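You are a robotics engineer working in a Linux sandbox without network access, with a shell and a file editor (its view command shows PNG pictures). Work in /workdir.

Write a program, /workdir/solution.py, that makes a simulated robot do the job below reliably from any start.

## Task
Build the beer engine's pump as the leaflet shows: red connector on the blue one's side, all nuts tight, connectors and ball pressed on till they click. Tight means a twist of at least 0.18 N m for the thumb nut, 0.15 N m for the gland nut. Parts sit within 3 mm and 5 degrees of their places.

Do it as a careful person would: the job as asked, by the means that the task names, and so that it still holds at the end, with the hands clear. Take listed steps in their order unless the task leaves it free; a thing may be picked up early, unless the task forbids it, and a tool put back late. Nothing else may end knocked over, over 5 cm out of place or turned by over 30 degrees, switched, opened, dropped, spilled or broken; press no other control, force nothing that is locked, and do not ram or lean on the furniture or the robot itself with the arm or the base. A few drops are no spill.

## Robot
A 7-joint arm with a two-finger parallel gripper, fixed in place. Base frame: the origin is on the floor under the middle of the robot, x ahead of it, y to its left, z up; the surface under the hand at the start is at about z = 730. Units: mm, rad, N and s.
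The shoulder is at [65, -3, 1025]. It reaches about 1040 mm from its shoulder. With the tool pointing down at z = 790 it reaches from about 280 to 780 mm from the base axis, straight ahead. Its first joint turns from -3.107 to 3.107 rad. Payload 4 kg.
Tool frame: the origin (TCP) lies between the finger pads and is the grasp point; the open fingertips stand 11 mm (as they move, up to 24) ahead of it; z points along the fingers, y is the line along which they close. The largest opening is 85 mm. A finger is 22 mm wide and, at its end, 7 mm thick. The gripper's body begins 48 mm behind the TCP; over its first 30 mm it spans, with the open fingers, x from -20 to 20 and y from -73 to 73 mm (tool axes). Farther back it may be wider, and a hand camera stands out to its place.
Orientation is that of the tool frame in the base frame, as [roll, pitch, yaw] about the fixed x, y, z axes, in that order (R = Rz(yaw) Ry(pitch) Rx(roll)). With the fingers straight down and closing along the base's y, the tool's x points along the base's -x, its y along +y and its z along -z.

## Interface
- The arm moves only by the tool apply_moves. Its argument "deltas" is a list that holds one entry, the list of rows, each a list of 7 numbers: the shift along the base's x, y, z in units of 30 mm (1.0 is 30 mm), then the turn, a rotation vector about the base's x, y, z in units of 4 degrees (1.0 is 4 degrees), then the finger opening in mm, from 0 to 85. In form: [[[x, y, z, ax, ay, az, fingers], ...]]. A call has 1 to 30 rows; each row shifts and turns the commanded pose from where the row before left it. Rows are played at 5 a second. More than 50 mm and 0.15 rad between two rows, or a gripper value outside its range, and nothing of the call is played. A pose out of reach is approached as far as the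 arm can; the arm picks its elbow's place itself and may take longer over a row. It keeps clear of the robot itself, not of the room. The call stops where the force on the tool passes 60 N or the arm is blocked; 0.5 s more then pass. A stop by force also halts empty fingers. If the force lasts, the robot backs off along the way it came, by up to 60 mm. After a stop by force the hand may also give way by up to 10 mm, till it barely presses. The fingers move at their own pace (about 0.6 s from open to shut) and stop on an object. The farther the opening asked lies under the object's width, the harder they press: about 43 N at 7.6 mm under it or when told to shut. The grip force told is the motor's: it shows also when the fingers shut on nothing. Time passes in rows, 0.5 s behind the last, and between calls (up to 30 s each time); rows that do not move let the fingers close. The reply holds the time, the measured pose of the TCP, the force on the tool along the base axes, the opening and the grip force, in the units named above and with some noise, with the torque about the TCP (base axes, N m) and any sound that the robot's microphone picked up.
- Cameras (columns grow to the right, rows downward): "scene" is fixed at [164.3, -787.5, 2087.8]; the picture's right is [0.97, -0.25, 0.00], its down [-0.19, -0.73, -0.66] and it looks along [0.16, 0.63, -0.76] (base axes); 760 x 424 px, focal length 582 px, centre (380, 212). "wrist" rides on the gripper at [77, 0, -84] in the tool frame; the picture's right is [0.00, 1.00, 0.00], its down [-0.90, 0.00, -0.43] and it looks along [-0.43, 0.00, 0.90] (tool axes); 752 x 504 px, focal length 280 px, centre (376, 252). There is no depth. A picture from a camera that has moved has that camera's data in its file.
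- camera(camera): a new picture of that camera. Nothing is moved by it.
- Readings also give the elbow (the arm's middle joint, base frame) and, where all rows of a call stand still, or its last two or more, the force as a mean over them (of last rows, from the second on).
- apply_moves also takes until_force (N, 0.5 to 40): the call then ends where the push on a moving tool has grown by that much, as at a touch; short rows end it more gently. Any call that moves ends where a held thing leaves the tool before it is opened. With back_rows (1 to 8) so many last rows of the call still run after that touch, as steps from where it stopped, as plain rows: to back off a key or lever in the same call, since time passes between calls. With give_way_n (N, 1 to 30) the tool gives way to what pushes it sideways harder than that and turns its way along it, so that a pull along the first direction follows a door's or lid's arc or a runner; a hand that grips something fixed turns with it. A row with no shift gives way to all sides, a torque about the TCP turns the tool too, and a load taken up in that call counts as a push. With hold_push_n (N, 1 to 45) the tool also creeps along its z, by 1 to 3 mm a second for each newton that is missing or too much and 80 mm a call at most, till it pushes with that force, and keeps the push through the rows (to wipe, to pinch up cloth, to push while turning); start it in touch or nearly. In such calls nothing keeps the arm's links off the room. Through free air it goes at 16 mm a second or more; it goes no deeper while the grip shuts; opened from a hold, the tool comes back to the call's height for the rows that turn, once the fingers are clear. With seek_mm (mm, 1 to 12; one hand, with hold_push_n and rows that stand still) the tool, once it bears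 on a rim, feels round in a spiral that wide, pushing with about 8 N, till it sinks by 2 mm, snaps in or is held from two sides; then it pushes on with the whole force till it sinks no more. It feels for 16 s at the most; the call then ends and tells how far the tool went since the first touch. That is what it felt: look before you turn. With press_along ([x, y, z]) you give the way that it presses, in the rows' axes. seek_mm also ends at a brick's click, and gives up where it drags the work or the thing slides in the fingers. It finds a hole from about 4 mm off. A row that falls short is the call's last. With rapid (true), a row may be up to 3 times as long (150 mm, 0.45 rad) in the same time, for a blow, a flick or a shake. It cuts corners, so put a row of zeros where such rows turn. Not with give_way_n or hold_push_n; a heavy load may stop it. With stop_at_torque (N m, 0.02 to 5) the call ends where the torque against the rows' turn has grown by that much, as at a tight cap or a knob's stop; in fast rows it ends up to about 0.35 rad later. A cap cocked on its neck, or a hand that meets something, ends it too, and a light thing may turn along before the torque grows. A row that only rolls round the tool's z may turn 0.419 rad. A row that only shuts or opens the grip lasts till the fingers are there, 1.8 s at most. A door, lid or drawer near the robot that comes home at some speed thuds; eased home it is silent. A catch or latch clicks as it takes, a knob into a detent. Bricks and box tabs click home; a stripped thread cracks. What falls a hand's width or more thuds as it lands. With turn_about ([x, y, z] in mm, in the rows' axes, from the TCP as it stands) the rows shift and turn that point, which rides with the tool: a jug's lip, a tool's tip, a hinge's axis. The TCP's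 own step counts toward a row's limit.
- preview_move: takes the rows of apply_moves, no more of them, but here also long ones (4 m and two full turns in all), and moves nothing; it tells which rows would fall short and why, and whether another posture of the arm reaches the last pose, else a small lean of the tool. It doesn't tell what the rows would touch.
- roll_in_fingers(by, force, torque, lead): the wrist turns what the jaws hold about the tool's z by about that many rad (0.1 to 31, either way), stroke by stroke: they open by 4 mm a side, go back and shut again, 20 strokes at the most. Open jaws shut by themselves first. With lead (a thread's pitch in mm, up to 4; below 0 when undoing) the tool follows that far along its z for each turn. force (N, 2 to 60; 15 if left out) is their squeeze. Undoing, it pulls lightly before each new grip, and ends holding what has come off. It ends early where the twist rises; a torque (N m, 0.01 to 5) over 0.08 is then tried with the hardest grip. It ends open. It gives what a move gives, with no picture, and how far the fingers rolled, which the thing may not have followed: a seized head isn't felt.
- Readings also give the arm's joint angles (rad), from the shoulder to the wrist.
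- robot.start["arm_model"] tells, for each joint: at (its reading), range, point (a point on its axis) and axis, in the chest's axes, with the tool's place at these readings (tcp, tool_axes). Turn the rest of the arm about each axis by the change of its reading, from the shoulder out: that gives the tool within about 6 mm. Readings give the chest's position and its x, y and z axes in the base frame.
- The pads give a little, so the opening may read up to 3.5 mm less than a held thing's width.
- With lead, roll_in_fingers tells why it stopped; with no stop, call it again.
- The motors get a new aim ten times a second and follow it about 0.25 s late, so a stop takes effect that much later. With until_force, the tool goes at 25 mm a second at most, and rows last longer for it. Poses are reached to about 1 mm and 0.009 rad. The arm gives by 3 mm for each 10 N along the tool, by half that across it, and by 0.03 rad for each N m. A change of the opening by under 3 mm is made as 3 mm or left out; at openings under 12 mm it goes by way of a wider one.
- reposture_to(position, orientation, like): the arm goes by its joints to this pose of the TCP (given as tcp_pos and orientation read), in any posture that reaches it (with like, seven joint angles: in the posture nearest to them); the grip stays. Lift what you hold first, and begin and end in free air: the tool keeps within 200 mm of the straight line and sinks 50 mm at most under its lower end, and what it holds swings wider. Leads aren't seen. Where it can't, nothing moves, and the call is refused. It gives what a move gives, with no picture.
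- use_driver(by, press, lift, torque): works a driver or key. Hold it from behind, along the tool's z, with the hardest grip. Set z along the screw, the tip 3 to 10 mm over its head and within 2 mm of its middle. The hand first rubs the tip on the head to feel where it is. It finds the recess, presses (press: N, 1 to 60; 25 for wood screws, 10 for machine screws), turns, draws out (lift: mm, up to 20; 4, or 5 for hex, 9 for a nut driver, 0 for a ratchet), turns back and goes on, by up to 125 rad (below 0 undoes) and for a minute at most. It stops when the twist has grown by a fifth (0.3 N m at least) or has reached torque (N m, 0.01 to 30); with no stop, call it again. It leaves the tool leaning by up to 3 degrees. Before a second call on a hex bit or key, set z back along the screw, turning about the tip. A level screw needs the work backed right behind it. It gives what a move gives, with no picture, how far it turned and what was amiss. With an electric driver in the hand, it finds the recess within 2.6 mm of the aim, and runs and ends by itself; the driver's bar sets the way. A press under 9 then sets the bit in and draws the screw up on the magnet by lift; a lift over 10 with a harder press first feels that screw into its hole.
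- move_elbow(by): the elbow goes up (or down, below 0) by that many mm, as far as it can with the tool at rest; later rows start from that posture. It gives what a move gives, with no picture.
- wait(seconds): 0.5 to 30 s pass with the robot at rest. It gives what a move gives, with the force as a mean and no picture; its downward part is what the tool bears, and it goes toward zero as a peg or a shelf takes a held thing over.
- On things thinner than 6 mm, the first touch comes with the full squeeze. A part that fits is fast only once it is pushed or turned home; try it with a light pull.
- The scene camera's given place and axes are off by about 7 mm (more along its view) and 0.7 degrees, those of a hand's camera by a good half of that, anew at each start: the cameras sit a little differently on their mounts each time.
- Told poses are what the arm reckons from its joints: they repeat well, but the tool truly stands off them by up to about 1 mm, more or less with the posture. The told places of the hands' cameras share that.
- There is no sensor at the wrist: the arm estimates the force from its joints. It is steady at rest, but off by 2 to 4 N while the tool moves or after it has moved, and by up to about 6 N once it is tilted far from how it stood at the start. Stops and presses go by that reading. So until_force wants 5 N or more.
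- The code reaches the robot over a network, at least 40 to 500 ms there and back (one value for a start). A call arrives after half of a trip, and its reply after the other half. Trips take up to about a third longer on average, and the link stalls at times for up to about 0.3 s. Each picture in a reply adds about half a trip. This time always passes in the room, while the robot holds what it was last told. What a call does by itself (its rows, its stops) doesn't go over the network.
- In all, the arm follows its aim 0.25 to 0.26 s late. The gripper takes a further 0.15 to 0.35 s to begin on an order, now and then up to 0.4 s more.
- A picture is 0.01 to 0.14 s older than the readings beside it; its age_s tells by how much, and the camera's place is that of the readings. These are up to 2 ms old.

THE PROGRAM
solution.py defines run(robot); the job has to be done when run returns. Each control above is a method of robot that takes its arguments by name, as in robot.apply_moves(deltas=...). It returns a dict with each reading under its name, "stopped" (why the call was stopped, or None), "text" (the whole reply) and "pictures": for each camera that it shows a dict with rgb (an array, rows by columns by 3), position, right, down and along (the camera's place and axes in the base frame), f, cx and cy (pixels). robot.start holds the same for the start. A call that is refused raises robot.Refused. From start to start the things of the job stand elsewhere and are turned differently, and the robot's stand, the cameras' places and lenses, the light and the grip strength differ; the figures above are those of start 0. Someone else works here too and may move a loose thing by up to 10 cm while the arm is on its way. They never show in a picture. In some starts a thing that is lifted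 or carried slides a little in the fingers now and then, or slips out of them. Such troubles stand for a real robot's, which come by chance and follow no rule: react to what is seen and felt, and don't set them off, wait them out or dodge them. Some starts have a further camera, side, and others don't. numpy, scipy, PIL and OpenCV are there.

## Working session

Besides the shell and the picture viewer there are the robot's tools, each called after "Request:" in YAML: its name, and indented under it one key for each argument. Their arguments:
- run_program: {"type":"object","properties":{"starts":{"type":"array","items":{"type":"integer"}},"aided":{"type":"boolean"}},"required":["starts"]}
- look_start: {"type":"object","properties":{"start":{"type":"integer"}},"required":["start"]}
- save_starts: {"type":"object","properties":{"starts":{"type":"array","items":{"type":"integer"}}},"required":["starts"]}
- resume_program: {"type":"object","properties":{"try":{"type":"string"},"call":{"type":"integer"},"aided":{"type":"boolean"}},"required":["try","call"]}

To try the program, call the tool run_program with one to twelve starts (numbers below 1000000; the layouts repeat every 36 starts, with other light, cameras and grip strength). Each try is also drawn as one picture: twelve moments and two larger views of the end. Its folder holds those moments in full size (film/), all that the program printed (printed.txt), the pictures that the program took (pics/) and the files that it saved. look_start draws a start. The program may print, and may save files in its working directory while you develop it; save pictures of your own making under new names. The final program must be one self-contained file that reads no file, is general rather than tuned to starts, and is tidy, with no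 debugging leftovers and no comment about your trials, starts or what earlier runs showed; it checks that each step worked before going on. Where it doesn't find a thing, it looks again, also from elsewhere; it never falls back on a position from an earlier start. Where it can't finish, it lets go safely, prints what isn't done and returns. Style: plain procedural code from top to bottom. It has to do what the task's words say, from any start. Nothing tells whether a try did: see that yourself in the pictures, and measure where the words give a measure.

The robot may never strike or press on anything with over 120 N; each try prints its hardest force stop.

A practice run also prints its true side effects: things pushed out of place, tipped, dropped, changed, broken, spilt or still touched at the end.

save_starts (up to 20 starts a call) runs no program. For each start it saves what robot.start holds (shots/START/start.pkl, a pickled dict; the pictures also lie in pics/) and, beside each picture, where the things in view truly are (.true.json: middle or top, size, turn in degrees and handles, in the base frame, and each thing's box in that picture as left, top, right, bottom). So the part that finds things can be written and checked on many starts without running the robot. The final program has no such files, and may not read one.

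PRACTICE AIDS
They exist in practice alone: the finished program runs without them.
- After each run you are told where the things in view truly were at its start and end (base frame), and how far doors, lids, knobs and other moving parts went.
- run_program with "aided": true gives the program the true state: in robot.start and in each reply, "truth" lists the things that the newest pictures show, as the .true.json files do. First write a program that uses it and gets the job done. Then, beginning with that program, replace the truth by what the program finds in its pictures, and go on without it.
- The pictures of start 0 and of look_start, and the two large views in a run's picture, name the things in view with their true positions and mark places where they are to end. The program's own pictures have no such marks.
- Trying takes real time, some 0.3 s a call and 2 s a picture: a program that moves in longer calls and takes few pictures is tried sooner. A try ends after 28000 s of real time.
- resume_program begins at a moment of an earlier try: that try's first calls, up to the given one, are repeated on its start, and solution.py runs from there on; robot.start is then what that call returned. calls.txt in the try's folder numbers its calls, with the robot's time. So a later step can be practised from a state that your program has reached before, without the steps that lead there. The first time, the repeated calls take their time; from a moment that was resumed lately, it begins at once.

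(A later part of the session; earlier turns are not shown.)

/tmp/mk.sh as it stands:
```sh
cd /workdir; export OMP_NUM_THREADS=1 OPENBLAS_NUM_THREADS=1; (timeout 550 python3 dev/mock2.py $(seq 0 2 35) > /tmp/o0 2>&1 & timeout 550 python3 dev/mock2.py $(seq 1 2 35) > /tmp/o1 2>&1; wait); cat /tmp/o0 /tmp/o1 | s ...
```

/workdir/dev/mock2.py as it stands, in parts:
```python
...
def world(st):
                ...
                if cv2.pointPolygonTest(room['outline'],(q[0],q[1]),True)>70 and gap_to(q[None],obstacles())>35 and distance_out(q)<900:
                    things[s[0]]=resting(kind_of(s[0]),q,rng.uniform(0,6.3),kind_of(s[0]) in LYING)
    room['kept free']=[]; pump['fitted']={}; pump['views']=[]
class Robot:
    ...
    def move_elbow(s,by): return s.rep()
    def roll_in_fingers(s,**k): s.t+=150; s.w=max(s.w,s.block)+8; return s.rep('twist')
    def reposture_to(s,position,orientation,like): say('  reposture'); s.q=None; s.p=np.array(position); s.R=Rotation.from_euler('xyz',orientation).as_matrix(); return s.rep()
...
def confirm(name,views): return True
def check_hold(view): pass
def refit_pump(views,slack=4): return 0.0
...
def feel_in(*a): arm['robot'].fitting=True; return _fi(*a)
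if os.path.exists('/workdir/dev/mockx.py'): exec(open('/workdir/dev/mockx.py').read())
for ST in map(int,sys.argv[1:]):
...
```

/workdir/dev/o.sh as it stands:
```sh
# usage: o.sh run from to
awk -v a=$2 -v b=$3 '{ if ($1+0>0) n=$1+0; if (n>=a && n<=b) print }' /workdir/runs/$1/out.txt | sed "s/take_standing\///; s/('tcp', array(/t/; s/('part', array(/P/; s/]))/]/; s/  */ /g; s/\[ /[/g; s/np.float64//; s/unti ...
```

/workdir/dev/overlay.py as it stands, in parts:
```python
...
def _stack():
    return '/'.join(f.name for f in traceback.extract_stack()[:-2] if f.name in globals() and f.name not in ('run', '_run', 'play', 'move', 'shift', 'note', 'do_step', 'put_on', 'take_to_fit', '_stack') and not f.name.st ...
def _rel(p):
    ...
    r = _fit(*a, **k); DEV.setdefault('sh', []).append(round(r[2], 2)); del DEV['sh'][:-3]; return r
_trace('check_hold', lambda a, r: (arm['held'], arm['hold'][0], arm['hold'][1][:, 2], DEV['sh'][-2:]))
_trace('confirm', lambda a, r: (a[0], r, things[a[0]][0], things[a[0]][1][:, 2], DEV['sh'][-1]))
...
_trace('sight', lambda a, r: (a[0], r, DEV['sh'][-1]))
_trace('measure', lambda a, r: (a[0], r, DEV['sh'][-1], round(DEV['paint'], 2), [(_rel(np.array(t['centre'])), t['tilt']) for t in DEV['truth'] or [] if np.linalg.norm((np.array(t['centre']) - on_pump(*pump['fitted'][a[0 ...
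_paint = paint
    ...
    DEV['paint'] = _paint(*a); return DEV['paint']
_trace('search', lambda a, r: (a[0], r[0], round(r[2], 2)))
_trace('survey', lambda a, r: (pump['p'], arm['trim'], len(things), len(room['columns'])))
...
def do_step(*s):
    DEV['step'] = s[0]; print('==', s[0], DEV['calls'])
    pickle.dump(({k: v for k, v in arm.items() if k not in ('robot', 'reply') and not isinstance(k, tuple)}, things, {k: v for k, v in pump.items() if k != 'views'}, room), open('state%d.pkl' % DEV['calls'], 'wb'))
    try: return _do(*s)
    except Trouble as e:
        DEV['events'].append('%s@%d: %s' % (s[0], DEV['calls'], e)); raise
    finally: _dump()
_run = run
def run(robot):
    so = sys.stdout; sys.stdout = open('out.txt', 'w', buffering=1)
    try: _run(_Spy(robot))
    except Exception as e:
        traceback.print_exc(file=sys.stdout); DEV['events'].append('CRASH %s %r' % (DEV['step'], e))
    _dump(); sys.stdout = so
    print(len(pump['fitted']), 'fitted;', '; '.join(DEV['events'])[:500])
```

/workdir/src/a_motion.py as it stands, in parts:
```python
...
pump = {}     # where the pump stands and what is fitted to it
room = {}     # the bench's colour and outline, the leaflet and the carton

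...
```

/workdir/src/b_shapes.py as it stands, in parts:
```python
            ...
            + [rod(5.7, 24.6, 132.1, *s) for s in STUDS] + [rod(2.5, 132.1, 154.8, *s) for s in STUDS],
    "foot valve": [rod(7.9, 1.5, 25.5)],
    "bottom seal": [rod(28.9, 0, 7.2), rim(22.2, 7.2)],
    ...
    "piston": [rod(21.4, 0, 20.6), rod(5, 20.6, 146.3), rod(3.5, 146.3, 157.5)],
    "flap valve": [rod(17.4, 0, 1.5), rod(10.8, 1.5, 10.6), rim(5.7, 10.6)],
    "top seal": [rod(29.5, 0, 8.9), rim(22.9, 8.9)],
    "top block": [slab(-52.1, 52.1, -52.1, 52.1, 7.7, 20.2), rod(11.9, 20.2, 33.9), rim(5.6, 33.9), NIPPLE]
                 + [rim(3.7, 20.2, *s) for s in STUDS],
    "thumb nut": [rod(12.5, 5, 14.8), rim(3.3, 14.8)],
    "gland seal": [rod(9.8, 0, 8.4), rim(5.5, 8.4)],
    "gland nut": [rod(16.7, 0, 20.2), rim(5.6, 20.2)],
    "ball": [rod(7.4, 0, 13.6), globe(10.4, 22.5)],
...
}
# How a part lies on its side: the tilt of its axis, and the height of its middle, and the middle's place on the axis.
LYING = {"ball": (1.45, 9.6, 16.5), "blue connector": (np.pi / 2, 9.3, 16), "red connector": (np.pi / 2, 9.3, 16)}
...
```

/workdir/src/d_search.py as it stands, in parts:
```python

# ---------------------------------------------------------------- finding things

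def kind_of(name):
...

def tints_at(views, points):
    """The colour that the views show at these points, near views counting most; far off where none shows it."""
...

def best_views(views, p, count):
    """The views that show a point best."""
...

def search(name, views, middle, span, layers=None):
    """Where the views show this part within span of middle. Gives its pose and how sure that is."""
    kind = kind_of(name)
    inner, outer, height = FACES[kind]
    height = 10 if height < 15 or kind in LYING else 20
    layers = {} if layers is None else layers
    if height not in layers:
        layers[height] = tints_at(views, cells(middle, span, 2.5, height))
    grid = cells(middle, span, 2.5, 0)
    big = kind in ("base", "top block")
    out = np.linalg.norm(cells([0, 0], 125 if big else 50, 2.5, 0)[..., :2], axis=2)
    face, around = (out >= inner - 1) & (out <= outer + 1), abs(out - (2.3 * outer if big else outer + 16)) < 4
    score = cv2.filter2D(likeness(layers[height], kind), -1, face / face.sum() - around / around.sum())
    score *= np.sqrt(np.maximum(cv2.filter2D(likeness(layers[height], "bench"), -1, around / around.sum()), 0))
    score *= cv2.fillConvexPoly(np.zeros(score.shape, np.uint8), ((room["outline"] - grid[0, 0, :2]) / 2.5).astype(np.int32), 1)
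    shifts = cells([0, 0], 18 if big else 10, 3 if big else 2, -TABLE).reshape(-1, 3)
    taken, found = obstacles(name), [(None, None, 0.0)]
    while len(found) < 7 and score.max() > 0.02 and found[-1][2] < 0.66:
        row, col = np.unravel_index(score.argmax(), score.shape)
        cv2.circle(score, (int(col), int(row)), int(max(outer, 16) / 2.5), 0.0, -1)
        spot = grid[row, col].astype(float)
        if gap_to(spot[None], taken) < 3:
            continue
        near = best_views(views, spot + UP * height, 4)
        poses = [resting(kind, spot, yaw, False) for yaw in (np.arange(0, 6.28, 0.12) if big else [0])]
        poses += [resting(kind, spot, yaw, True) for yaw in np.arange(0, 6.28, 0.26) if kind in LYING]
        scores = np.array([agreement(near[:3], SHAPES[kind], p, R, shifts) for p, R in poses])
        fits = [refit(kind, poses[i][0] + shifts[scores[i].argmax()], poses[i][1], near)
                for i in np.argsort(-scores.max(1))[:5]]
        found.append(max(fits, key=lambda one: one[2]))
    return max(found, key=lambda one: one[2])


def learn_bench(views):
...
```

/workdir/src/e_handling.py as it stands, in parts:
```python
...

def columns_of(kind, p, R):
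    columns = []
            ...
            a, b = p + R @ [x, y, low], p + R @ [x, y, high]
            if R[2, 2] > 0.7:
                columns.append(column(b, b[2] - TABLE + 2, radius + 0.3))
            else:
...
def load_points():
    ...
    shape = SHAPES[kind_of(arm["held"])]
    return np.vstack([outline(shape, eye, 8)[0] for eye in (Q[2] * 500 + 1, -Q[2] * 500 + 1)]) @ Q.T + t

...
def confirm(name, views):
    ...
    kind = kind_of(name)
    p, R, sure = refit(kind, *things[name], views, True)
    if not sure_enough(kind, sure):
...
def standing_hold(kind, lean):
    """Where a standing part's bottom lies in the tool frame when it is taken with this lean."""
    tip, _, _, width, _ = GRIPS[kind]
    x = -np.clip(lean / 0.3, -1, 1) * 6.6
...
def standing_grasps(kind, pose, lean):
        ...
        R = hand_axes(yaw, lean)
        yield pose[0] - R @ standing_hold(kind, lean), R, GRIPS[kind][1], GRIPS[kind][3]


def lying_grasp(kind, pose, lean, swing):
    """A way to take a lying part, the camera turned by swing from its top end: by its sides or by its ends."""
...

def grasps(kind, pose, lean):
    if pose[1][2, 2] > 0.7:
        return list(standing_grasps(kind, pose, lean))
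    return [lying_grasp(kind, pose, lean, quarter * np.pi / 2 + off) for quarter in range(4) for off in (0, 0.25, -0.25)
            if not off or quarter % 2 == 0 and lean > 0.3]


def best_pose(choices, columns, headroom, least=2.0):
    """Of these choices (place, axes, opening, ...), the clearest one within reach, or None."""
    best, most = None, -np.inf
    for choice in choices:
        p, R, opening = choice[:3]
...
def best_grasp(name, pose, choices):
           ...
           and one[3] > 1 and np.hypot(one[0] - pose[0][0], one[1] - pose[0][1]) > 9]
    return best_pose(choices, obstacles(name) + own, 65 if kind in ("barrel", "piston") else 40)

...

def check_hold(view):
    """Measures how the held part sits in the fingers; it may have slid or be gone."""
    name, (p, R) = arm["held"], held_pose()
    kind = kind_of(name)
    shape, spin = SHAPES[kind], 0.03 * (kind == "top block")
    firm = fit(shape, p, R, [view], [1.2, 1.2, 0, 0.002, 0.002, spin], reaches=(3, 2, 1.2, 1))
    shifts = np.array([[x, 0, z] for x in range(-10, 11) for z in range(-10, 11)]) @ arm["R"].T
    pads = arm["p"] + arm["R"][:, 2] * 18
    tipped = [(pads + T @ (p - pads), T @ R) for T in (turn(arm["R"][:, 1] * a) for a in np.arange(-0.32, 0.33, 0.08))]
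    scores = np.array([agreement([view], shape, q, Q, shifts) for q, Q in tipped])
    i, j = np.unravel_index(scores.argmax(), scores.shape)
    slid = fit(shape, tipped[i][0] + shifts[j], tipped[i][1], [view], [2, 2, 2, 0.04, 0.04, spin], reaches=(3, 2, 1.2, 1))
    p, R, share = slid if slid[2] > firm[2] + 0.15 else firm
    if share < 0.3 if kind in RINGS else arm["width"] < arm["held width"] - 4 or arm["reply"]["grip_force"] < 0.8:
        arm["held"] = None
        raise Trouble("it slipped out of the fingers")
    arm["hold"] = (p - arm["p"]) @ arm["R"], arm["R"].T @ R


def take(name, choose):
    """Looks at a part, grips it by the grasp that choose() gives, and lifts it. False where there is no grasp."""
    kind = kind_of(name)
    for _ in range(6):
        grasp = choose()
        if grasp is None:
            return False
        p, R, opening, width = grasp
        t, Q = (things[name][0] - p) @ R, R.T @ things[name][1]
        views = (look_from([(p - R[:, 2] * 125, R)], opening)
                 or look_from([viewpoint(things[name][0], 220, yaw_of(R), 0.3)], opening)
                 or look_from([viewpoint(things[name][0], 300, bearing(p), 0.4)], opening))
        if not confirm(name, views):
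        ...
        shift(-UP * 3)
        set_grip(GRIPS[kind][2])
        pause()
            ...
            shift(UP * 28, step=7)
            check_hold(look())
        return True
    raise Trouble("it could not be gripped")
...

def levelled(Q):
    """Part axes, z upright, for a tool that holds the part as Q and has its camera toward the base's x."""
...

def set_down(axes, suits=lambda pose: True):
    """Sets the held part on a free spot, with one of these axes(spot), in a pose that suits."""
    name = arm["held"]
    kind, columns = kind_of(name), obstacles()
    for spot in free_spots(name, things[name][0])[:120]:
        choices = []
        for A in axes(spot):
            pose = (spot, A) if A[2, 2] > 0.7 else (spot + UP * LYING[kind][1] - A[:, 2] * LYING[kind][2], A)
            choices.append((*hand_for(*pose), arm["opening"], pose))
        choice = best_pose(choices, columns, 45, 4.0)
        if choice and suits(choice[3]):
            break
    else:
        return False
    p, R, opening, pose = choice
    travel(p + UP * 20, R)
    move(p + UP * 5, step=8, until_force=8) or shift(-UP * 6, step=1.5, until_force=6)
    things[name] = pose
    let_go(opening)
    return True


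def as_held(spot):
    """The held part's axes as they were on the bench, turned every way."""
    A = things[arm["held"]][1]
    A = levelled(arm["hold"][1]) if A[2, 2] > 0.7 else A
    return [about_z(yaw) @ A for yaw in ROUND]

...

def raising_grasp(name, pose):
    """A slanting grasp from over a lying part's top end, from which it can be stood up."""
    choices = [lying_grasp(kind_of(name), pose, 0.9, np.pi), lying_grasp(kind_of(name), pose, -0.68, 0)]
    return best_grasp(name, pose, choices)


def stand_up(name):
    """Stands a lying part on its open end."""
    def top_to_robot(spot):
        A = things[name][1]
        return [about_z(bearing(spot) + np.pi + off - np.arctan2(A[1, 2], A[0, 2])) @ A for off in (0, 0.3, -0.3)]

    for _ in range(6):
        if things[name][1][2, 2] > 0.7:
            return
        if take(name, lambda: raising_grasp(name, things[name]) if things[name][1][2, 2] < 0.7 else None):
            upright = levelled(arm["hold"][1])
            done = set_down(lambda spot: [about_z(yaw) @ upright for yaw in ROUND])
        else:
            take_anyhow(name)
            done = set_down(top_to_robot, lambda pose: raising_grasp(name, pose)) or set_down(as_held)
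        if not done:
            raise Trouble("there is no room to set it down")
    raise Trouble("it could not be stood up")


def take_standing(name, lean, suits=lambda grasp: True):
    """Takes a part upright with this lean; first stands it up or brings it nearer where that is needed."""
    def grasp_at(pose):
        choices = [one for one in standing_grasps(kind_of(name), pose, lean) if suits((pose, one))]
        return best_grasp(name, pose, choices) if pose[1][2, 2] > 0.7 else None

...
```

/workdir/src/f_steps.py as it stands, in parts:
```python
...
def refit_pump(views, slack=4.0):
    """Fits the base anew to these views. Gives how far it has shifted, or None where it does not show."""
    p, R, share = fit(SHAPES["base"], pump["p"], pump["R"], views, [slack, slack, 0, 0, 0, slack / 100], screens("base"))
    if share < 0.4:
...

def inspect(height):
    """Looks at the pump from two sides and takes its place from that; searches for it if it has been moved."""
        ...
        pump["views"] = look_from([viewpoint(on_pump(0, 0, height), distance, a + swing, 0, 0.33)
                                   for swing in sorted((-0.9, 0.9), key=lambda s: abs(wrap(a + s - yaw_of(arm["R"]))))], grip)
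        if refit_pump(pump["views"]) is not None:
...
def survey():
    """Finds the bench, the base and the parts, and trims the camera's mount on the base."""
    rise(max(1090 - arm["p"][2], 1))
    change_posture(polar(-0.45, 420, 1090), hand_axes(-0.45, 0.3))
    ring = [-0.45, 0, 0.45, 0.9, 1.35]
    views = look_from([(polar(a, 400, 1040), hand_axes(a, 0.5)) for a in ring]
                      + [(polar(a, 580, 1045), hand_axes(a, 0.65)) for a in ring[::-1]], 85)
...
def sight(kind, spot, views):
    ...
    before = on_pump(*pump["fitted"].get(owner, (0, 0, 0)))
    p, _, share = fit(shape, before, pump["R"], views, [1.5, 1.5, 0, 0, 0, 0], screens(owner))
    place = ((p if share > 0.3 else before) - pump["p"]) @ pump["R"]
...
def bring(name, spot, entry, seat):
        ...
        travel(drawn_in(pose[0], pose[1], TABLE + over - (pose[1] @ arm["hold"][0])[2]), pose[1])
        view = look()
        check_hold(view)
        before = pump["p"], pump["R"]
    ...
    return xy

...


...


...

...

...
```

```bash
cd /workdir; ls runs/021_start166 | grep -v state; grep -n "roll_in" -A0 runs/021_start166/out.txt | sed "s/('tcp', array(/t/; s/('part', array(/P/; s/  */ /g" | cut -c1-220 | tail -8; head -c 1500 runs/021_start166/printed.txt; grep -n "roll_in" runs/021_start166/calls.txt | tail -7 | cut -c1-400
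```

```text
calls.txt
film
film.png
out.txt
pics
pics.pkl
printed.txt
solution.py
797: 612 1499s tighten_again/screw_tight roll_in_fingers t[601.2, 48.1, 905.5])) F [-0.7 -1. 1.7] w 39.3 0.0 q [ 0.23 -0.16 1.12 -0.81] fingers rolled: 0.209 | stopped: the twist at the wrist rose to the torque asked for
--
805: 619 1548s tighten_again/screw_tight roll_in_fingers t[521.4, 53.9, 906.4])) F [-1.4 -2.9 -1. ] w 38.4 0.0 q [ 0.2 -0.11 0.98 -0.42] fingers rolled: 6.824 | stopped: the twist at the wrist rose to the torque asked fo
--
813: 626 1569s tighten_again/screw_tight roll_in_fingers t[606.6, 128.7, 905.7])) F [-0.5 0.9 0. ] w 39.3 0.1 q [ 0.08 -0.06 1.15 -0.12] fingers rolled: 0.367 | stopped: the twist at the wrist rose to the torque asked fo
--
875: 670 1692s screw_tight roll_in_fingers P[ -0.37, 0.17, 151. ])) F [ 0.3 -0.9 -1.3] w 51.3 0.0 q [ 0.94 -0.61 1.22 -3.07] fingers rolled: 16.057
876: 671 1719s screw_tight roll_in_fingers P[ -0.43, -0.66, 150.9 ])) F [-1.8 0.7 0. ] w 50.7 0.0 q [ 0.64 -0.41 1.13 -2.13] fingers rolled: 2.496 | stopped: the twist at the wrist rose to the torque asked for
13 fitted; flap valve@281: it does not go on; top block@443: it does not go on; blue connector@701: it could not be gripped; blue connector@726: it could not be gripped; blue connector@752: it could not be gripped
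592:592 1450.8 s roll_in_fingers
606:606 1479.6 s roll_in_fingers
612:612 1499.4 s roll_in_fingers
619:619 1548.5 s roll_in_fingers
626:626 1569.4 s roll_in_fingers
670:670 1691.7 s roll_in_fingers
671:671 1719.1 s roll_in_fingers
```

```bash
cd /workdir; cp -r src /tmp/src_before25; cat > /tmp/e1.py <<'EOF'
exec(open('/workdir/dev/ed.py').read())
# ---------------- shapes
sub(B,'"foot valve": [rod(7.9, 1.5, 25.5)],','"foot valve": [rod(7.9, 1.5, 25.5), rim(6.4, 0, facing=-1)],')
sub(B,'rod(10.8, 1.5, 10.6), rim(5.7, 10.6)],','rod(10.8, 1.5, 10.6), rim(5.7, 10.6), rim(5.7, 0, facing=-1)],')
sub(B,'[rod(29.5, 0, 8.9), rim(22.9, 8.9)],','[rod(29.5, 0, 8.9), rim(22.9, 8.9), rim(26, 0, facing=-1)],')
sub(B,'[rod(12.5, 5, 14.8), rim(3.3, 14.8)],','[rod(12.5, 5, 14.8), rod(7, 0, 5), rim(3.3, 14.8), rim(3.3, 0, facing=-1)],')
sub(B,'[rod(16.7, 0, 20.2), rim(5.6, 20.2)],','[rod(16.7, 0, 20.2), rim(5.6, 20.2), rim(12.6, 0, facing=-1)],')
s=open(B).read(); i=s.index('# How a part lies on its side')
open(B,'w').write(s[:i]+'''# The parts that click home. They come lying on their sides; all others come standing.
CLICKING = ("ball", "blue connector", "red connector")
# How a part lies on its side: the tilt of its axis, the height of its middle,
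# and where on the axis that middle and the place to grip it are.
LYING = {
    "ball": (1.45, 9.6, 16.5, 22.5), "blue connector": (1.57, 9.3, 16, 21), "red connector": (1.57, 9.3, 16, 21),
    "foot valve": (1.57, 7.9, 13, 18), "barrel": (1.57, 25, 47, 65), "piston": (1.7, 22.6, 10, 60),
    "thumb nut": (1.57, 12.5, 10, 10), "gland seal": (1.57, 9.8, 4.2, 4.2), "gland nut": (1.57, 16.7, 10, 12),
}
# The parts that may fall on their heads, and the width that the jaws read on their rims.
OVERTURNING = {"flap valve": 30, "top seal": 53, "thumb nut": 25.5, "gland nut": 34.5}
# How a standing part is taken: the fingertips' height over its bottom, the opening before, the width that
# the jaws read on it, and the opening that lets it go on the pump.
GRIPS = {
    "base": (28, 58, 41, 58), "foot valve": (18, 32, 16, 25), "bottom seal": (3, 14, 32, 20),
    "barrel": (65, 70, 50.5, 63), "piston": (122, 34, 10, 27), "flap valve": (4.5, 36, 17, 29),
    "top seal": (5.6, 14, 32, 16), "top block": (24, 44, 24, 37), "thumb nut": (7.5, 44, 25.5, 37),
    "gland seal": (2, 36, 16, 29), "gland nut": (9, 52, 34.5, 45), "ball": (15, 38, 20.5, 31),
    "blue connector": (18, 38, 18.5, 31), "red connector": (18, 38, 18.5, 31),
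}
# The rubber parts, and how far under that width the jaws are told to go. On all others they are told to shut.
SOFT = {"bottom seal": 0, "top seal": 0, "flap valve": 1, "gland seal": 1}
# The big rubber rings stay round on fingers that are spread inside them.
RINGS = ("bottom seal", "top seal")


def kind_of(name):
    return name.rstrip(" 1234")


def height_of(kind):
    return max(size[-1] + size[0] if what == "globe" else size[5] if what == "slab" else size[2]
               for what, *size in SHAPES[kind] if what != "rim")


def stance(R):
    """How a part with these axes rests."""
    return "standing" if R[2, 2] > 0.7 else "overturned" if R[2, 2] < -0.7 else "lying"
''')
fn(F,'height_of',''); fn(D,'kind_of','')
sub(A,"room = {}     # the bench's colour and outline, the leaflet and the carton","fallen = {}   # where the hand was when a part fell\nroom = {}     # the bench's colour and outline, the leaflet and the carton")

# ---------------- search
sub(D,'# ---------------------------------------------------------------- finding things','# ---------------------------------------------------------------- finding things\n')
fn(D,'tints_at','''
def tints_at(views, points, screens=()):
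    """The colour that the views show at these points, near views counting most; far off where none shows it."""
    total, weights = np.zeros(points.shape, np.float32), np.full(points.shape[:-1], 1e-9, np.float32)
    for view in views:
        pixels = project(view, points)
        weight = read(view["clear"], pixels) * (300 / np.linalg.norm(points - view["eye"], axis=-1)) ** 5
        if screens:
            near = (weight > 0) & (np.linalg.norm(points - screens[0][1], axis=-1) < 200)
            weight[near] *= 0.01 + in_sight(view, points[near], screens) if near.any() else 1
        total += read(view["light"], pixels) * weight[..., None]
        weights += weight
    return tint(total / weights[..., None])
''')
fn(D,'best_views','''
def best_views(views, p, count, screens):
    """The views that show a point best."""
    around = p + np.array([[8, 0, 0], [-8, 0, 0], [0, 8, 0], [0, -8, 0]])
    seen = [view for view in views if in_sight(view, around).all() and in_sight(view, around, screens).sum() > 1]
    return sorted(seen, key=lambda view: np.linalg.norm(view["eye"] - p))[:count]
''')
fn(D,'resting','''
def resting_poses(name, spot):
    """The poses in which a part may rest on a spot."""
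    kind = kind_of(name)
    poses = [(spot, about_z(yaw)) for yaw in (np.arange(0, 6.28, 0.12) if kind in ("base", "top block") else [0])]
    if kind in CLICKING or kind in LYING and name in fallen:
        tilt, height, middle, _ = LYING[kind]
        axes = [about_z(yaw) @ turn([0, tilt, 0]) for yaw in np.arange(0, 6.28, 0.1 if kind == "piston" else 0.26)]
        poses += [(spot + UP * height - R[:, 2] * middle, R) for R in axes]
    if kind in OVERTURNING and name in fallen:
        poses.append((spot + UP * height_of(kind), turn([0, np.pi, 0])))
    return poses
''')
fn(D,'refit','''
def refit(name, p, R, views, shaded=False):
    """Fits a loose part anew. Gives its pose and how sure that is; in the hand's shade its colour counts less."""
    kind, others = kind_of(name), screens_but(name)
    turns = 0.1 if kind in ("base", "top block") or stance(R) == "lying" else 0
    p, R, share = fit(SHAPES[kind], p, R, views, [4, 4, 0, 0, 0, turns], others)
    if kind == "top block":
        R = max((R @ about_z(quarter * np.pi / 2) for quarter in range(4)),
                key=lambda Q: agreement(views, [NIPPLE], p, Q, np.zeros((1, 3)), others)[0])
    return p, R, share * np.clip(0.1 + 2.5 * paint(views, kind, p, R, others), 0.78 * shaded, 1.0)
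''')
fn(D,'search','''
def search(name, views, middle, span, layers=None):
    """Where the views show this part within span of middle. Gives its pose and how sure that is."""
    kind, others, grid = kind_of(name), screens_but(name), cells(middle, span, 2.5, 0)
    inner, outer, height = FACES[kind]
    height = 10 if height < 15 or kind in CLICKING else 20
    if name in fallen:
        grid[..., 2] = floor_at(grid)
    layers = {} if layers is None else layers
    if height not in layers:
        layers[height] = tints_at(views, grid + np.float32(UP * height), others)
    big = kind in ("base", "top block")
    out = np.linalg.norm(cells([0, 0], 125 if big else 50, 2.5, 0)[..., :2], axis=2)
    face, around = (out >= inner - 1) & (out <= outer + 1), abs(out - (2.3 * outer if big else outer + 16)) < 4
    score = cv2.filter2D(likeness(layers[height], kind), -1, face / face.sum() - around / around.sum())
    bench = cv2.filter2D(likeness(layers[height], "bench"), -1, around / around.sum())
    score *= np.sqrt(np.maximum(bench, 0.2 * (name in fallen)))
    score *= cv2.fillConvexPoly(np.zeros(score.shape, np.uint8), ((room["outline"] - grid[0, 0, :2]) / 2.5).astype(np.int32), 1)
    shifts = cells([0, 0], 18 if big else 10, 3 if big else 2, -TABLE).reshape(-1, 3)
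    taken, found = obstacles(name), [(None, None, 0.0)]
    while len(found) < 7 and score.max() > 0.02 and found[-1][2] < 0.66:
        row, col = np.unravel_index(score.argmax(), score.shape)
        cv2.circle(score, (int(col), int(row)), int(max(outer, 16) / 2.5), 0.0, -1)
        spot = grid[row, col].astype(float)
        if gap_to(spot[None] + UP * 5, taken) < 3:
            continue
        near, poses = best_views(views, spot + UP * height, 4, others), resting_poses(name, spot)
        scores = np.array([agreement(near[:3], SHAPES[kind], p, R, shifts, others) for p, R in poses])
        fits = [refit(name, poses[i][0] + shifts[scores[i].argmax()], poses[i][1], near)
                for i in np.argsort(-scores.max(1))[:5]]
        found.append(max(fits, key=lambda one: one[2]))
    return max(found, key=lambda one: one[2])
''')
# ---------------- handling
fn(F,'screens','')
sub(F,'screens("base")','screens_but("base")',9); sub(F,'screens(owner)','screens_but(owner)'); sub(F,'screens(name)','screens_but(name)')
sub(E_,'def columns_of(','''def screens_but(name):
    """The placed shapes that may hide a part: the pump and what the hand holds."""
    parts = pump_parts(name) + ([(kind_of(arm["held"]), *held_pose())] if arm["held"] else [])
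    return [(SHAPES[kind], p, R) for kind, p, R in parts]


def floor_at(points):
    """The z of the table under these points, or of a flat face of the pump where there is one."""
    z = np.full(points.shape[:-1], TABLE)
    for kind, p, R in pump_parts():
        x, y, _ = np.moveaxis((points - p) @ R, -1, 0)
        for _, x0, x1, y0, y1, _, high in (piece for piece in SHAPES[kind] if piece[0] == "slab"):
            z = np.where((x0 < x) & (x < x1) & (y0 < y) & (y < y1), np.maximum(z, p[2] + high), z)
    return z


def columns_of(''')
sub(E_,'''            if R[2, 2] > 0.7:
                columns.append(column(b, b[2] - TABLE + 2, radius + 0.3))''','''            if stance(R) != "lying":
                columns.append(column(b, max(a[2], b[2]) - TABLE + 2, radius + 0.3))''')
sub(E_,'''    return np.vstack([outline(shape, eye, 8)[0] for eye in (Q[2] * 500 + 1, -Q[2] * 500 + 1)]) @ Q.T + t''',
'''    return np.vstack([outline(shape, eye, 6)[0] for eye in (Q[2] * 500 + 1, -Q[2] * 500 + 1)] + [np.zeros(3)]) @ Q.T + t''')
fn(E_,'find','''
def look_round(spot, distance, swings):
    """Views of a spot from these sides."""
    lean = np.clip((distance_out(spot) - 550) / 500, 0, 0.6)
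    return look_from([viewpoint(spot, distance, bearing(spot) + swing, lean) for swing in swings], 85)


def find(name):
    """Looks for a part round about its last place, then all over the bench, and makes sure of it from near."""
    spots = [things.pop(name)[0]] if name in things else []
    spots += [fallen[name], pump["p"]] if name in fallen else []
    views = []
    for spot in spots + [None]:
        views += sweep() if spot is None else look_round(spot, 330, (-1.8, -0.6, 0.6, 1.8) if name in fallen else (-0.6, 0.6))
        p, R, sure = search(name, views, [520, 200], 700) if spot is None else search(name, views, spot, 200)
        if sure > 0.3 and name != "base":
            things[name] = p, R
            p = p + R[:, 2] * FACES[kind_of(name)][2] / 2
            close = look_round(p, 170, (-1.2, 0, 1.2))
            del things[name]
            p, R, sure = search(name, close, p, 40)
        if sure_enough(kind_of(name), sure):
            things[name] = p, R
            return
    raise Trouble("it is not to be found")
''')
sub(E_,'refit(kind, *things[name], views, True)','refit(name, *things[name], views, True)')
sub(E_,'tip, _, _, width, _ = GRIPS[kind]','tip, _, width, _ = GRIPS[kind]')
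sub(E_,'R, GRIPS[kind][1], GRIPS[kind][3]','R, GRIPS[kind][1], GRIPS[kind][2]')
fn(E_,'lying_grasp','''
def low_grasp(point, yaw, lean, width):
    """A grasp round a point of a toppled part, with the fingertips just off the floor."""
    R = hand_axes(yaw, lean)
    x = -np.clip(lean / 0.6, -1, 1) * 5
    deep = (point[2] - floor_at(point) - 1.2 - (11 - abs(x)) * abs(np.sin(lean))) / np.cos(lean)
    return point - R @ [x, 0, finger_reach(width) - min(deep, 12)], R, width + 18, width


def lying_grasp(kind, pose, lean, swing):
    """A way to take a lying part, the camera turned by swing from its top end: by its sides or by its ends."""
    p, A = pose
    yaw = np.arctan2(A[1, 2], A[0, 2]) + swing
    if abs(np.sin(swing)) > 0.7:
        return low_grasp(p + A[:, 2] * height_of(kind) / 2, yaw, lean, height_of(kind))
    return low_grasp(p + A[:, 2] * LYING[kind][3], yaw, lean, GRIPS[kind][2])
''')
fn(E_,'grasps','''
def grasps(kind, pose, lean):
    """The ways to take a part with this lean, however it rests."""
    if stance(pose[1]) == "standing":
        return list(standing_grasps(kind, pose, lean))
    if stance(pose[1]) == "overturned":
        return [low_grasp(pose[0] - UP * min(height_of(kind) / 3, 8), yaw, lean, OVERTURNING[kind]) for yaw in ROUND]
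    swings = [0, np.pi] + [np.pi / 2, -np.pi / 2] * (20 < height_of(kind) < 45)
    swings += [0.25, -0.25, np.pi + 0.25, np.pi - 0.25] * (kind in CLICKING and lean > 0.3)
    return [lying_grasp(kind, pose, lean, swing) for swing in swings]
''')
sub(E_,'''    return best_pose(choices, obstacles(name) + own, 65 if kind in ("barrel", "piston") else 40)''',
'''    floor = TABLE if kind == "base" else floor_at(pose[0])
    columns = [one for one in obstacles(name) + own if one[2] > floor + 2]
    return best_pose(choices, columns, 65 if kind in ("barrel", "piston") else 40)''')
fn(E_,'check_hold','''
def check_hold(view):
    """Makes sure that the held part is still in the fingers. Gives its pose as the view shows it, and how well."""
    name, kind = arm["held"], kind_of(arm["held"])
    slack, reaches = (1.5, (5, 3, 2, 1.2, 1)) if kind in RINGS else (0.7, (3, 2, 1.2, 1))
    p, R, share = fit(SHAPES[kind], *held_pose(), [view], [slack, slack, 0, 0, 0, 0.03 * (kind == "top block")], (), reaches)
    if kind in RINGS and share < 0.45:
        fallen[name] = arm["p"] * [1, 1, 0] + UP * TABLE
        raise Trouble("it does not show on the fingers")
    if kind not in RINGS and (arm["width"] < arm["held width"] - 4 or arm["reply"]["grip_force"] < 0.8):
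        fallen[name] = arm["p"] * [1, 1, 0] + UP * TABLE
        arm["held"] = None
        del things[name]
        raise Trouble("it slipped out of the fingers")
    return p, R, share


def check_firm(view):
    """Makes sure that the held part has not slid or tipped in the fingers since it was taken."""
    shape, (p, R), firm = SHAPES[kind_of(arm["held"])], held_pose(), check_hold(view)
    shifts = np.array([[x, 0, z] for x in range(-10, 11) for z in range(-10, 11)]) @ arm["R"].T
    pads = arm["p"] + arm["R"][:, 2] * 18
    tipped = [(pads + T @ (p - pads), T @ R) for T in (turn(arm["R"][:, 1] * a) for a in np.arange(-0.32, 0.33, 0.08))]
    scores = np.array([agreement([view], shape, q, Q, shifts) for q, Q in tipped])
    i, j = np.unravel_index(scores.argmax(), scores.shape)
    slid = fit(shape, tipped[i][0] + shifts[j], tipped[i][1], [view], [2, 2, 2, 0.04, 0.04, 0], (), (3, 2, 1.2, 1))
    q, Q, _ = slid if slid[2] > firm[2] + 0.2 else firm
    points = edges_in(view, shape, p, R)[0]
    if np.linalg.norm(project(view, points @ Q.T + q) - project(view, points @ R.T + p), axis=1).sum() > 5 * len(points):
        raise Trouble("it has slid in the fingers")
''')
sub(E_,'set_grip(GRIPS[kind][2])','set_grip(width - SOFT[kind] if kind in SOFT else 0)')
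sub(E_,'''            check_hold(look())
        return True''','''            p, R, _ = check_hold(look())
            arm["hold"] = (p - arm["p"]) @ arm["R"], arm["R"].T @ R
        return True''')
fn(E_,'levelled','''
def levelled(Q, most=np.pi):
    """The axes of a part held as Q, with the camera toward the base's x and the tool leant to set the part upright."""
    return hand_axes(0, np.clip(np.arctan2(Q[0, 2], -Q[2, 2]), -most, most)) @ Q
''')
fn(E_,'set_down','''
def set_down(axes, suits=lambda pose: True):
    """Sets the held part on a free spot, with one of these axes(spot), in a pose that suits."""
    name, (t, Q) = arm["held"], arm["hold"]
    columns, middle = obstacles(), height_of(kind_of(name)) / 2
    skin = hand_points(arm["width"])
    load = np.vstack([load_points(), skin[skin[:, 2] > 0] + [0, 0, 0.5]])
    for spot in free_spots(name, things[name][0])[:120]:
        choices = []
        for A in axes(spot):
            p, R = hand_for(spot - A[:, 2] * middle, A)
            p = p + UP * (TABLE - (load @ R[2]).min() - p[2])
            choices.append((p, R, arm["opening"], (p + R @ t, A)))
        choice = best_pose(choices, columns, 45, 4.0)
        if choice and suits(choice[3]):
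            break
    else:
        return False
    p, R, opening, pose = choice
    travel(p + UP * 20, R)
    move(p + UP * 5, step=8, until_force=8) or shift(-UP * 6, step=1.5, until_force=6)
    things[name] = pose
    let_go(opening)
    return True
''')
fn(E_,'as_held','''
def as_held(spot):
    """The held part's axes as they were on the bench, turned every way."""
    return [about_z(yaw) @ things[arm["held"]][1] for yaw in ROUND]
''')
fn(E_,'raising_grasp','''
def raising_grasp(name, pose):
    """A slanting grasp from which a toppled part can be turned upright, or over its edge."""
    kind = kind_of(name)
    if stance(pose[1]) == "lying":
        return best_grasp(name, pose, [lying_grasp(kind, pose, 0.9, np.pi), lying_grasp(kind, pose, -0.68, 0)])
    return best_grasp(name, pose, grasps(kind, pose, 1.05)) if stance(pose[1]) == "overturned" else None
''')
fn(E_,'stand_up','''
def stand_up(name):
    """Stands a toppled part on its bottom."""
    def top_to_robot(spot):
        A = things[name][1]
        return [about_z(bearing(spot) + np.pi + off - np.arctan2(A[1, 2], A[0, 2])) @ A for off in (0, 0.3, -0.3)]

    for _ in range(7):
        if stance(things[name][1]) == "standing":
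            return
        if take(name, lambda: raising_grasp(name, things[name])):
            raised = levelled(arm["hold"][1], 0.9)
            done = set_down(lambda spot: [about_z(yaw) @ raised for yaw in ROUND])
            if done and name in fallen:
                find(name)
        elif stance(things[name][1]) != "standing":
            take_anyhow(name)
            done = set_down(top_to_robot, lambda pose: raising_grasp(name, pose)) or set_down(as_held)
        if arm["held"]:
            raise Trouble("there is no room to set it down")
    raise Trouble("it could not be stood up")
''')
sub(E_,'''            done = set_down(lambda spot: [about_z(yaw) @ raised for yaw in ROUND])
            if done and name in fallen:''','''            if set_down(lambda spot: [about_z(yaw) @ raised for yaw in ROUND]) and name in fallen:''')
sub(E_,'''            done = set_down(top_to_robot, lambda pose: raising_grasp(name, pose)) or set_down(as_held)''','''            if not set_down(top_to_robot, lambda pose: raising_grasp(name, pose)):
                set_down(as_held)''')
sub(E_,'if pose[1][2, 2] > 0.7 else None','if stance(pose[1]) == "standing" else None')
sub(E_,'if things[name][1][2, 2] > 0.7:','if stance(things[name][1]) == "standing":')
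EOF
python3 /tmp/e1.py; grep -n "2, 2\]" src/*.py; grep -n "GRIPS\[" src/*.py
```

```text
src/a_motion.py:77:    sixth = np.arccos(np.clip(M[2, 2], -1, 1))
src/b_shapes.py:103:    return "standing" if R[2, 2] > 0.7 else "overturned" if R[2, 2] < -0.7 else "lying"
src/e_handling.py:312:    return hand_axes(0, np.clip(np.arctan2(Q[0, 2], -Q[2, 2]), -most, most)) @ Q
src/f_steps.py:292:    return (p - pump["p"]) @ pump["R"], np.arccos(min(R[2, 2], 1))
src/e_handling.py:158:    tip, _, width, _ = GRIPS[kind]
src/e_handling.py:168:        yield pose[0] - R @ standing_hold(kind, lean), R, GRIPS[kind][1], GRIPS[kind][2]
src/e_handling.py:185:    return low_grasp(p + A[:, 2] * LYING[kind][3], yaw, lean, GRIPS[kind][2])
src/f_steps.py:153:    return [(point - B @ A.T @ t, B @ A.T, max(GRIPS[kind][3:])) for B in axes]
src/f_steps.py:337:    opening, fast = GRIPS[kind][4], True
```

```bash
cd /workdir; cat > /tmp/e2.py <<'EOF'
exec(open('/workdir/dev/ed.py').read())
sub(F,'max(GRIPS[kind][3:])','max(GRIPS[kind][2:])'); sub(F,'GRIPS[kind][4]','GRIPS[kind][3]')
sub(F,'def inspect(height):','def inspect(height, swings=(-0.9, 0.9)):')
sub(F,'for swing in sorted((-0.9, 0.9), key','for swing in sorted(swings, key')
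sub(F,'''    rise(max(1090 - arm["p"][2], 1))
''','''    rise(max(1090 - arm["p"][2], 1))
    things.clear()
    pump.pop("p", None)
''')
sub(F,'''        view = look()
        check_hold(view)
        before''','''        view = look()
        check_firm(view)
        before''')
sub(F,'        check_hold(views[-1])\n','        check_firm(views[-1])\n')
fn(F,'feel_in','''
def feel_in(xy, start, aim, enough, force=7):
    """Lowers the held part from start toward aim; where it stops above enough, tries again a little to each side."""
    for n in range(20):
        off = 0.55 * np.sqrt(n) * heading(2.4 * n)[:2]
        if hold_at(xy + off, start) and lower(aim, force) < enough:
            return xy + off
        stuck = height_held()
        shift(UP * 4, step=4)
        start = min(start, stuck + 3)
        if n % 3 == 0:
            check_firm(look())
    raise Trouble("it does not go on")
''')
fn(F,'screw_tight','''
def screw_tight(kind):
    """Turns the nut between the fingers till its twist has risen. Gives how far the fingers rolled for that."""
    rolled = 0.0
    for _ in range(10):
        reply = note(arm["robot"].roll_in_fingers(by=31, force=15, torque=TWIST, lead=LEADS[kind]), True)
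        arm["grip"] = min(arm["width"], 85.0)
        rolled += reply["fingers rolled"]
        if "twist" in reply["text"]:
            return rolled
    return np.inf
''')
fn(F,'measure','''
def seen_in_place(name, swings=(-0.9, 0.9)):
    """Looks where a fitted part has come to rest. Tells whether it shows on its seat."""
    kind, place = kind_of(name), pump["fitted"][name]
    inspect(min(place[2] + height_of(kind), 170), swings)
    views, others = pump["views"], screens_but(name)
    fits = [fit(SHAPES[kind], on_pump(*place) + UP * up, pump["R"], views, [1.5, 1.5, 2, 0.05, 0.05, 0.02], others, (3, 2, 1.2, 1))
            for up in (0, 4)]
    p, R, share = max(fits, key=lambda one: one[2])
    if share < 0.5 or kind in SOFT and paint(views, kind, p, R, others) < 0.15:
        return False
    place[:2] = ((p - pump["p"]) @ pump["R"])[:2]
    return True
''')
fn(F,'tighten_again','''
def tighten_again(name):
    """Grips a nut on the pump and turns it till it is tight. Tells whether it was so already."""
    kind, (x, y, seat) = kind_of(name), pump["fitted"][name]
    hold = standing_hold(kind, 0), hand_axes(0).T
    pose = best_fitting(kind, *hold, (x, y), seat + 5, seat)
    if pose is None:
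        raise Trouble("the hand has no room at the pump")
    p, R, opening = pose
    travel(p + UP * 25, R, opening)
    pump["views"].append(look())
    p = on_pump(*sight(kind, (x, y), pump["views"]), seat) - R @ hold[0]
    if move(p, R, step=5, until_force=10):
        inspect(seat)
        raise Trouble("the hand does not get round it")
    settle(p, R)
    rolled = screw_tight(kind)
    rise(30)
    if rolled == np.inf:
        raise Trouble("it does not get tight")
    return rolled < 1.5


def tighten_all(kind):
    """Goes round the nuts of a kind till none gives any more, since each lets the others loosen a little."""
    for _ in range(3):
        if all([tighten_again(name) for name in pump["fitted"] if kind_of(name) == kind]):
            break
''')
s=open(F).read(); i=s.index('def put_on(')
open(F,'w').write(s[:i]+'''def put_on(name, spot, entry, seat):
    """Fetches a part, feels it into its place and makes it fast there."""
    kind = kind_of(name)
    take_to_fit(name, spot, entry, seat)
    xy = bring(name, spot, entry, seat)
    if kind in DROPS:
        xy = feel_in(xy, entry + 3, DROPS[kind], DROPS[kind] + 5, 6)
    elif kind == "top block":
        feel_in(xy, entry + 3, 153, 156, 8)
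        xy = feel_in(np.zeros(2), 153, seat - 4, seat + 8, 10)
    elif kind in LEADS:
        xy = feel_in(xy, entry + 3, seat, seat + 9, 6)
    elif kind in CLICKING:
        xy = feel_in(xy, entry + 3, seat, entry - 3.5, 8)
    else:
        xy = feel_in(xy, entry + 3, seat - 3, seat + 3)
    if kind in CLICKING and press((18, 25)):
        pump["clicked"].add(name)
    del things[name]
    pump["fitted"][name] = np.array([*xy, seat])
    arm["held"] = None
    if kind in LEADS:
        screw_tight(kind)
    let_go(arm["grip"] if kind in LEADS else GRIPS[kind][3], 25)


def do_step(name, spot, entry, seat):
    """One step of the leaflet, with its checks."""
    kind = kind_of(name)
    if name not in pump["fitted"]:
        put_on(name, spot, entry, seat)
    if not seen_in_place(name) and kind in SOFT and not seen_in_place(name, (-1.6, 0, 1.6)):
        del pump["fitted"][name]
        fallen[name] = pump["p"]
        raise Trouble("it does not show in its place")
    if name in ("thumb nut 4", "gland nut"):
        tighten_all(kind)
    if kind in CLICKING and name not in pump["clicked"] and not press_home(name):
        raise Trouble("it did not click")


# ---------------------------------------------------------------- the job

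def free_hand():
    """Gets the hand clear and sets down what it still holds."""
    rise(30)
    if arm["held"] and not set_down(as_held):
        raise Trouble("there is no room to set it down")
    room["kept free"] = []
    things.pop("base", None)


def persist(what, action, *arguments):
    """Tries an action a few times; after a mishap it frees the hand and finds what fell. Tells whether it came off."""
    for attempt in range(5):
        try:
            if attempt:
                free_hand()
            for name in [name for name in fallen if name not in things and name not in pump["fitted"]]:
                find(name)
            action(*arguments)
            return True
        except Exception as trouble:
            print(f"{what}: {trouble}")
    return False


def run(robot):
    arm.update({"robot": robot, "held": None, "grip": 85.0, "trim": np.zeros(6), "failed poses": []})
    pump.update({"fitted": {}, "clicked": set()})
    room.update({"columns": [], "kept free": []})
    note(robot.start, True)
    steps = list(STEPS)
    if persist("looking over the bench", survey):
        persist("drawing the base nearer", draw_base_nearer)
        persist("making room round the base", clear_pump)
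        while steps and persist(steps[0][0], do_step, *steps[0]):
            steps.pop(0)
    persist("freeing the hand", free_hand)
    persist("lifting the hand", rise, 70)
    print("Not done: " + ", ".join(step[0] for step in steps) if steps else "The pump is built.")
''')
# dev
o='/workdir/dev/overlay.py'
sub(o,"_trace('check_hold', lambda a, r: (arm['held'], arm['hold'][0], arm['hold'][1][:, 2], DEV['sh'][-2:]))","_trace('check_hold', lambda a, r: (arm['held'], (r[0] - held_pose()[0]) @ arm['R'], round(r[2], 2)))\n_trace('check_firm', lambda a, r: (DEV['sh'][-2:],))")
sub(o,"_trace('measure', lambda a, r: (a[0], r, DEV['sh'][-1], round(DEV['paint'], 2),","_trace('seen_in_place', lambda a, r: (a[0], r, pump['fitted'][a[0]], DEV['sh'][-2:], round(DEV['paint'], 2),")
sub(o,"(a[0], r[0], round(r[2], 2))","(a[0], r[0], r[1] is not None and r[1][:, 2], round(r[2], 2))")
sub(o,"'_stack')","'_stack', 'persist')")
sub(o,"""    except Trouble as e:
        DEV['events'].append('%s@%d: %s' % (s[0], DEV['calls'], e)); raise
    finally: _dump()""","""    finally: _dump()
_persist = persist
def persist(what, action, *arguments):
    return _persist(what, action, *arguments)
def print(*a, _print=print, **k):
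    e = sys.exc_info()[1]
    if e is not None and sys._getframe(1).f_code.co_name == 'persist':
        DEV['events'].append('%d %s' % (DEV['calls'], a[0]))
        if not isinstance(e, Trouble): traceback.print_exc(file=sys.stdout); DEV['events'].append('CRASH')
    _print(*a, **k)""")
sub(o,"""_persist = persist
def persist(what, action, *arguments):
    return _persist(what, action, *arguments)
""","")
sub(o,"things, {k: v for k, v in pump.items() if k != 'views'}, room)","things, {k: v for k, v in pump.items() if k != 'views'}, dict(room, fallen=fallen))")
m='/workdir/dev/mock2.py'
sub(m,"things[s[0]]=resting(kind_of(s[0]),q,rng.uniform(0,6.3),kind_of(s[0]) in LYING)","rp=resting_poses(s[0],q); things[s[0]]=rp[1+int(rng.uniform(0,24))] if kind_of(s[0]) in CLICKING else (q,about_z(rng.uniform(0,6.3)))")
sub(m,"def check_hold(view): pass","def check_hold(view): return (*held_pose(),.9)\ndef check_firm(view): pass")
sub(m,"return s.rep('twist')","return dict(s.rep('twist'),**{'fingers rolled':0})")
EOF
python3 /tmp/e2.py; cat dev/mockx.py; grep -l "fingers rolled" runs/*/log.json runs/*/printed.txt 2>/dev/null | head -3; bash dev/mk.sh
```

```text
def measure(name):
    kind, place = kind_of(name), pump["fitted"][name]
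    inspect(min(place[2] + height_of(kind), 170)); return place,0.0
_ta=tighten_again
def tighten_again(n):
    arm['robot'].target=n; arm['robot'].t-=140; _ta(n); arm['robot'].target=None
_pr=press
def press(f): return _pr(f) and len(f)==3
_ph=press_home
def press_home(n):
    arm['robot'].target=n; r=_ph(n); arm['robot'].target=None; return r
bottom seal: NoneType object is not subscriptable
bottom seal: NoneType object is not subscriptable
bottom seal: NoneType object is not subscriptable
bottom seal: NoneType object is not subscriptable
bottom seal: NoneType object is not subscriptable
Not done: bottom seal, barrel, piston, flap valve, top seal, top block, tn 1, tn 2, tn 3, tn 4, gland seal, gland nut, blue, red, ball
0 robot 98 s, pics 22, calls 52, cpu 1, fitted 2 extra: {}
bottom seal: NoneType object is not subscriptable
bottom seal: NoneType object is not subscriptable
bottom seal: NoneType object is not subscriptable
bottom seal: NoneType object is not subscriptable
bottom seal: NoneType object is not subscriptable
Not done: bottom seal, barrel, piston, flap valve, top seal, top block, tn 1, tn 2, tn 3, tn 4, gland seal, gland nut, blue, red, ball
2 robot 120 s, pics 26, calls 64, cpu 4, fitted 2 extra: {base: 0}
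bottom seal: NoneType object is not subscriptable
bottom seal: NoneType object is not subscriptable
bottom seal: NoneType object is not subscriptable
bottom seal: NoneType object is not subscriptable
bottom seal: NoneType object is not subscriptable
Not done: bottom seal, barrel, piston, flap valve, top seal, top block, tn 1, tn 2, tn 3, tn 4, gland seal, gland nut, blue, red, ball
4 robot 142 s, pics 29, calls 79, cpu 5, fitted 2 extra: {base: 0}
bottom seal: NoneType object is not subscriptable
bottom seal: NoneType object is not subscriptable
bottom seal: NoneType object is not subscriptable
bottom seal: NoneType object is not subscriptable
bottom seal: NoneType object is not subscriptable
Not done: bottom seal, barrel, piston, flap valve, top seal, top block, tn 1, tn 2, tn 3, tn 4, gland seal, gland nut, blue, red, ball
6 robot 99 s, pics 22, calls 52, cpu 1, fitted 2 extra: {}
bottom seal: NoneType object is not subscriptable
bottom seal: NoneType object is not subscriptable
bottom seal: NoneType object is not subscriptable
bottom seal: NoneType object is not subscriptable
bottom seal: NoneType object is not subscriptable
Not done: bottom seal, barrel, piston, flap valve, top seal, top block, tn 1, tn 2, tn 3, tn 4, gland seal, gland nut, blue, red, ball
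8 robot 121 s, pics 25, calls 67, cpu 2, fitted 2 extra: {}
bottom seal: NoneType object is not subscriptable
bottom seal: NoneType object is not subscriptable
bottom seal: NoneType object is not subscriptable
bottom seal: NoneType object is not subscriptable
bottom seal: NoneType object is not subscriptable
Not done: bottom seal, barrel, piston, flap valve, top seal, top block, tn 1, tn 2, tn 3, tn 4, gland seal, gland nut, blue, red, ball
10 robot 98 s, pics 22, calls 52, cpu 1, fitted 2 extra: {}
bottom seal: NoneType object is not subscriptable
bottom seal: NoneType object is not subscriptable
bottom seal: NoneType object is not subscriptable
bottom seal: NoneType object is not subscriptable
bottom seal: NoneType object is not subscriptable
Not done: bottom seal, barrel, piston, flap valve, top seal, top block, tn 1, tn 2, tn 3, tn 4, gland seal, gland nut, blue, red, ball
12 robot 125 s, pics 25, calls 66, cpu 1, fitted 2 extra: {bottom seal: 1}
bottom seal: NoneType object is not subscriptable
bottom seal: NoneType object is not subscriptable
bottom seal: NoneType object is not subscriptable
bottom seal: NoneType object is not subscriptable
bottom seal: NoneType object is not subscriptable
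Not done: bottom seal, barrel, piston, flap valve, top seal, top block, tn 1, tn 2, tn 3, tn 4, gland seal, gland nut, blue, red, ball
14 robot 98 s, pics 22, calls 52, cpu 1, fitted 2 extra: {}
bottom seal: NoneType object is not subscriptable
bottom seal: NoneType object is not subscriptable
bottom seal: NoneType object is not subscriptable
bottom seal: NoneType object is not subscriptable
0
```

```bash
cd /workdir; cat > /tmp/e3.py <<'EOF'
exec(open('/workdir/dev/ed.py').read())
sub(F,'let_go(arm["grip"] if kind in LEADS else GRIPS[kind][3], 25)','let_go(GRIPS[kind][3], 25)')
sub(F,'''    rolled = screw_tight(kind)
    rise(30)''','''    rolled = screw_tight(kind)
    let_go(opening, 30)''')
sub(F,'''    rise(30)
    if arm["held"] and not''','''    if not arm["held"] and arm["reply"]["grip_force"] > 3:
        set_grip(min(arm["width"] + 12, 85))
    rise(30)
    if arm["held"] and not''')
open('/workdir/dev/mockx.py','w').write('''def seen_in_place(name,swings=(-.9,.9)):
    kind, place = kind_of(name), pump["fitted"][name]
    inspect(min(place[2] + height_of(kind), 170),swings); return True
_ta=tighten_again
def tighten_again(n):
    arm['robot'].target=n; arm['robot'].t-=140; r=_ta(n); arm['robot'].target=None; return r
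_pr=press
def press(f): return _pr(f) and len(f)==3
_ph=press_home
def press_home(n):
    arm['robot'].target=n; r=_ph(n); arm['robot'].target=None; return r
''')
sub('/workdir/dev/mk.sh','grep -v "fitted 16"','grep -v "fitted 16" | grep -v "is built"')
EOF
python3 /tmp/e3.py; bash dev/mk.sh 30
```

```text
    blue [do_step, do_step, put_on, take_to_fit, take_standing, stand_up, take, take, look_from, travel]   !reach 695 q6 2.10
blue: clicked
blue: clicked
blue: clicked
blue: clicked
blue: clicked
Not done: blue, red, ball
0 robot 1320 s, pics 107, calls 304, cpu 7, fitted 14 extra: {blue: 1, gland seal: 1}
blue: clicked
blue: clicked
blue: clicked
blue: clicked
blue: clicked
Not done: blue, red, ball
2 robot 1409 s, pics 120, calls 358, cpu 11, fitted 14 extra: {barrel: 1, tn 3: 1, base: 0, tn 4: 1, blue: 2}
blue: clicked
blue: clicked
blue: clicked
blue: clicked
blue: clicked
Not done: blue, red, ball
4 robot 1406 s, pics 120, calls 356, cpu 11, fitted 14 extra: {tn 3: 1, base: 0, tn 4: 1, top block: 1, blue: 2}
blue: clicked
blue: clicked
blue: clicked
blue: clicked
blue: clicked
Not done: blue, red, ball
6 robot 1381 s, pics 116, calls 348, cpu 7, fitted 14 extra: {tn 3: 1, tn 2: 1, tn 4: 1, blue: 2}
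blue: clicked
0
```

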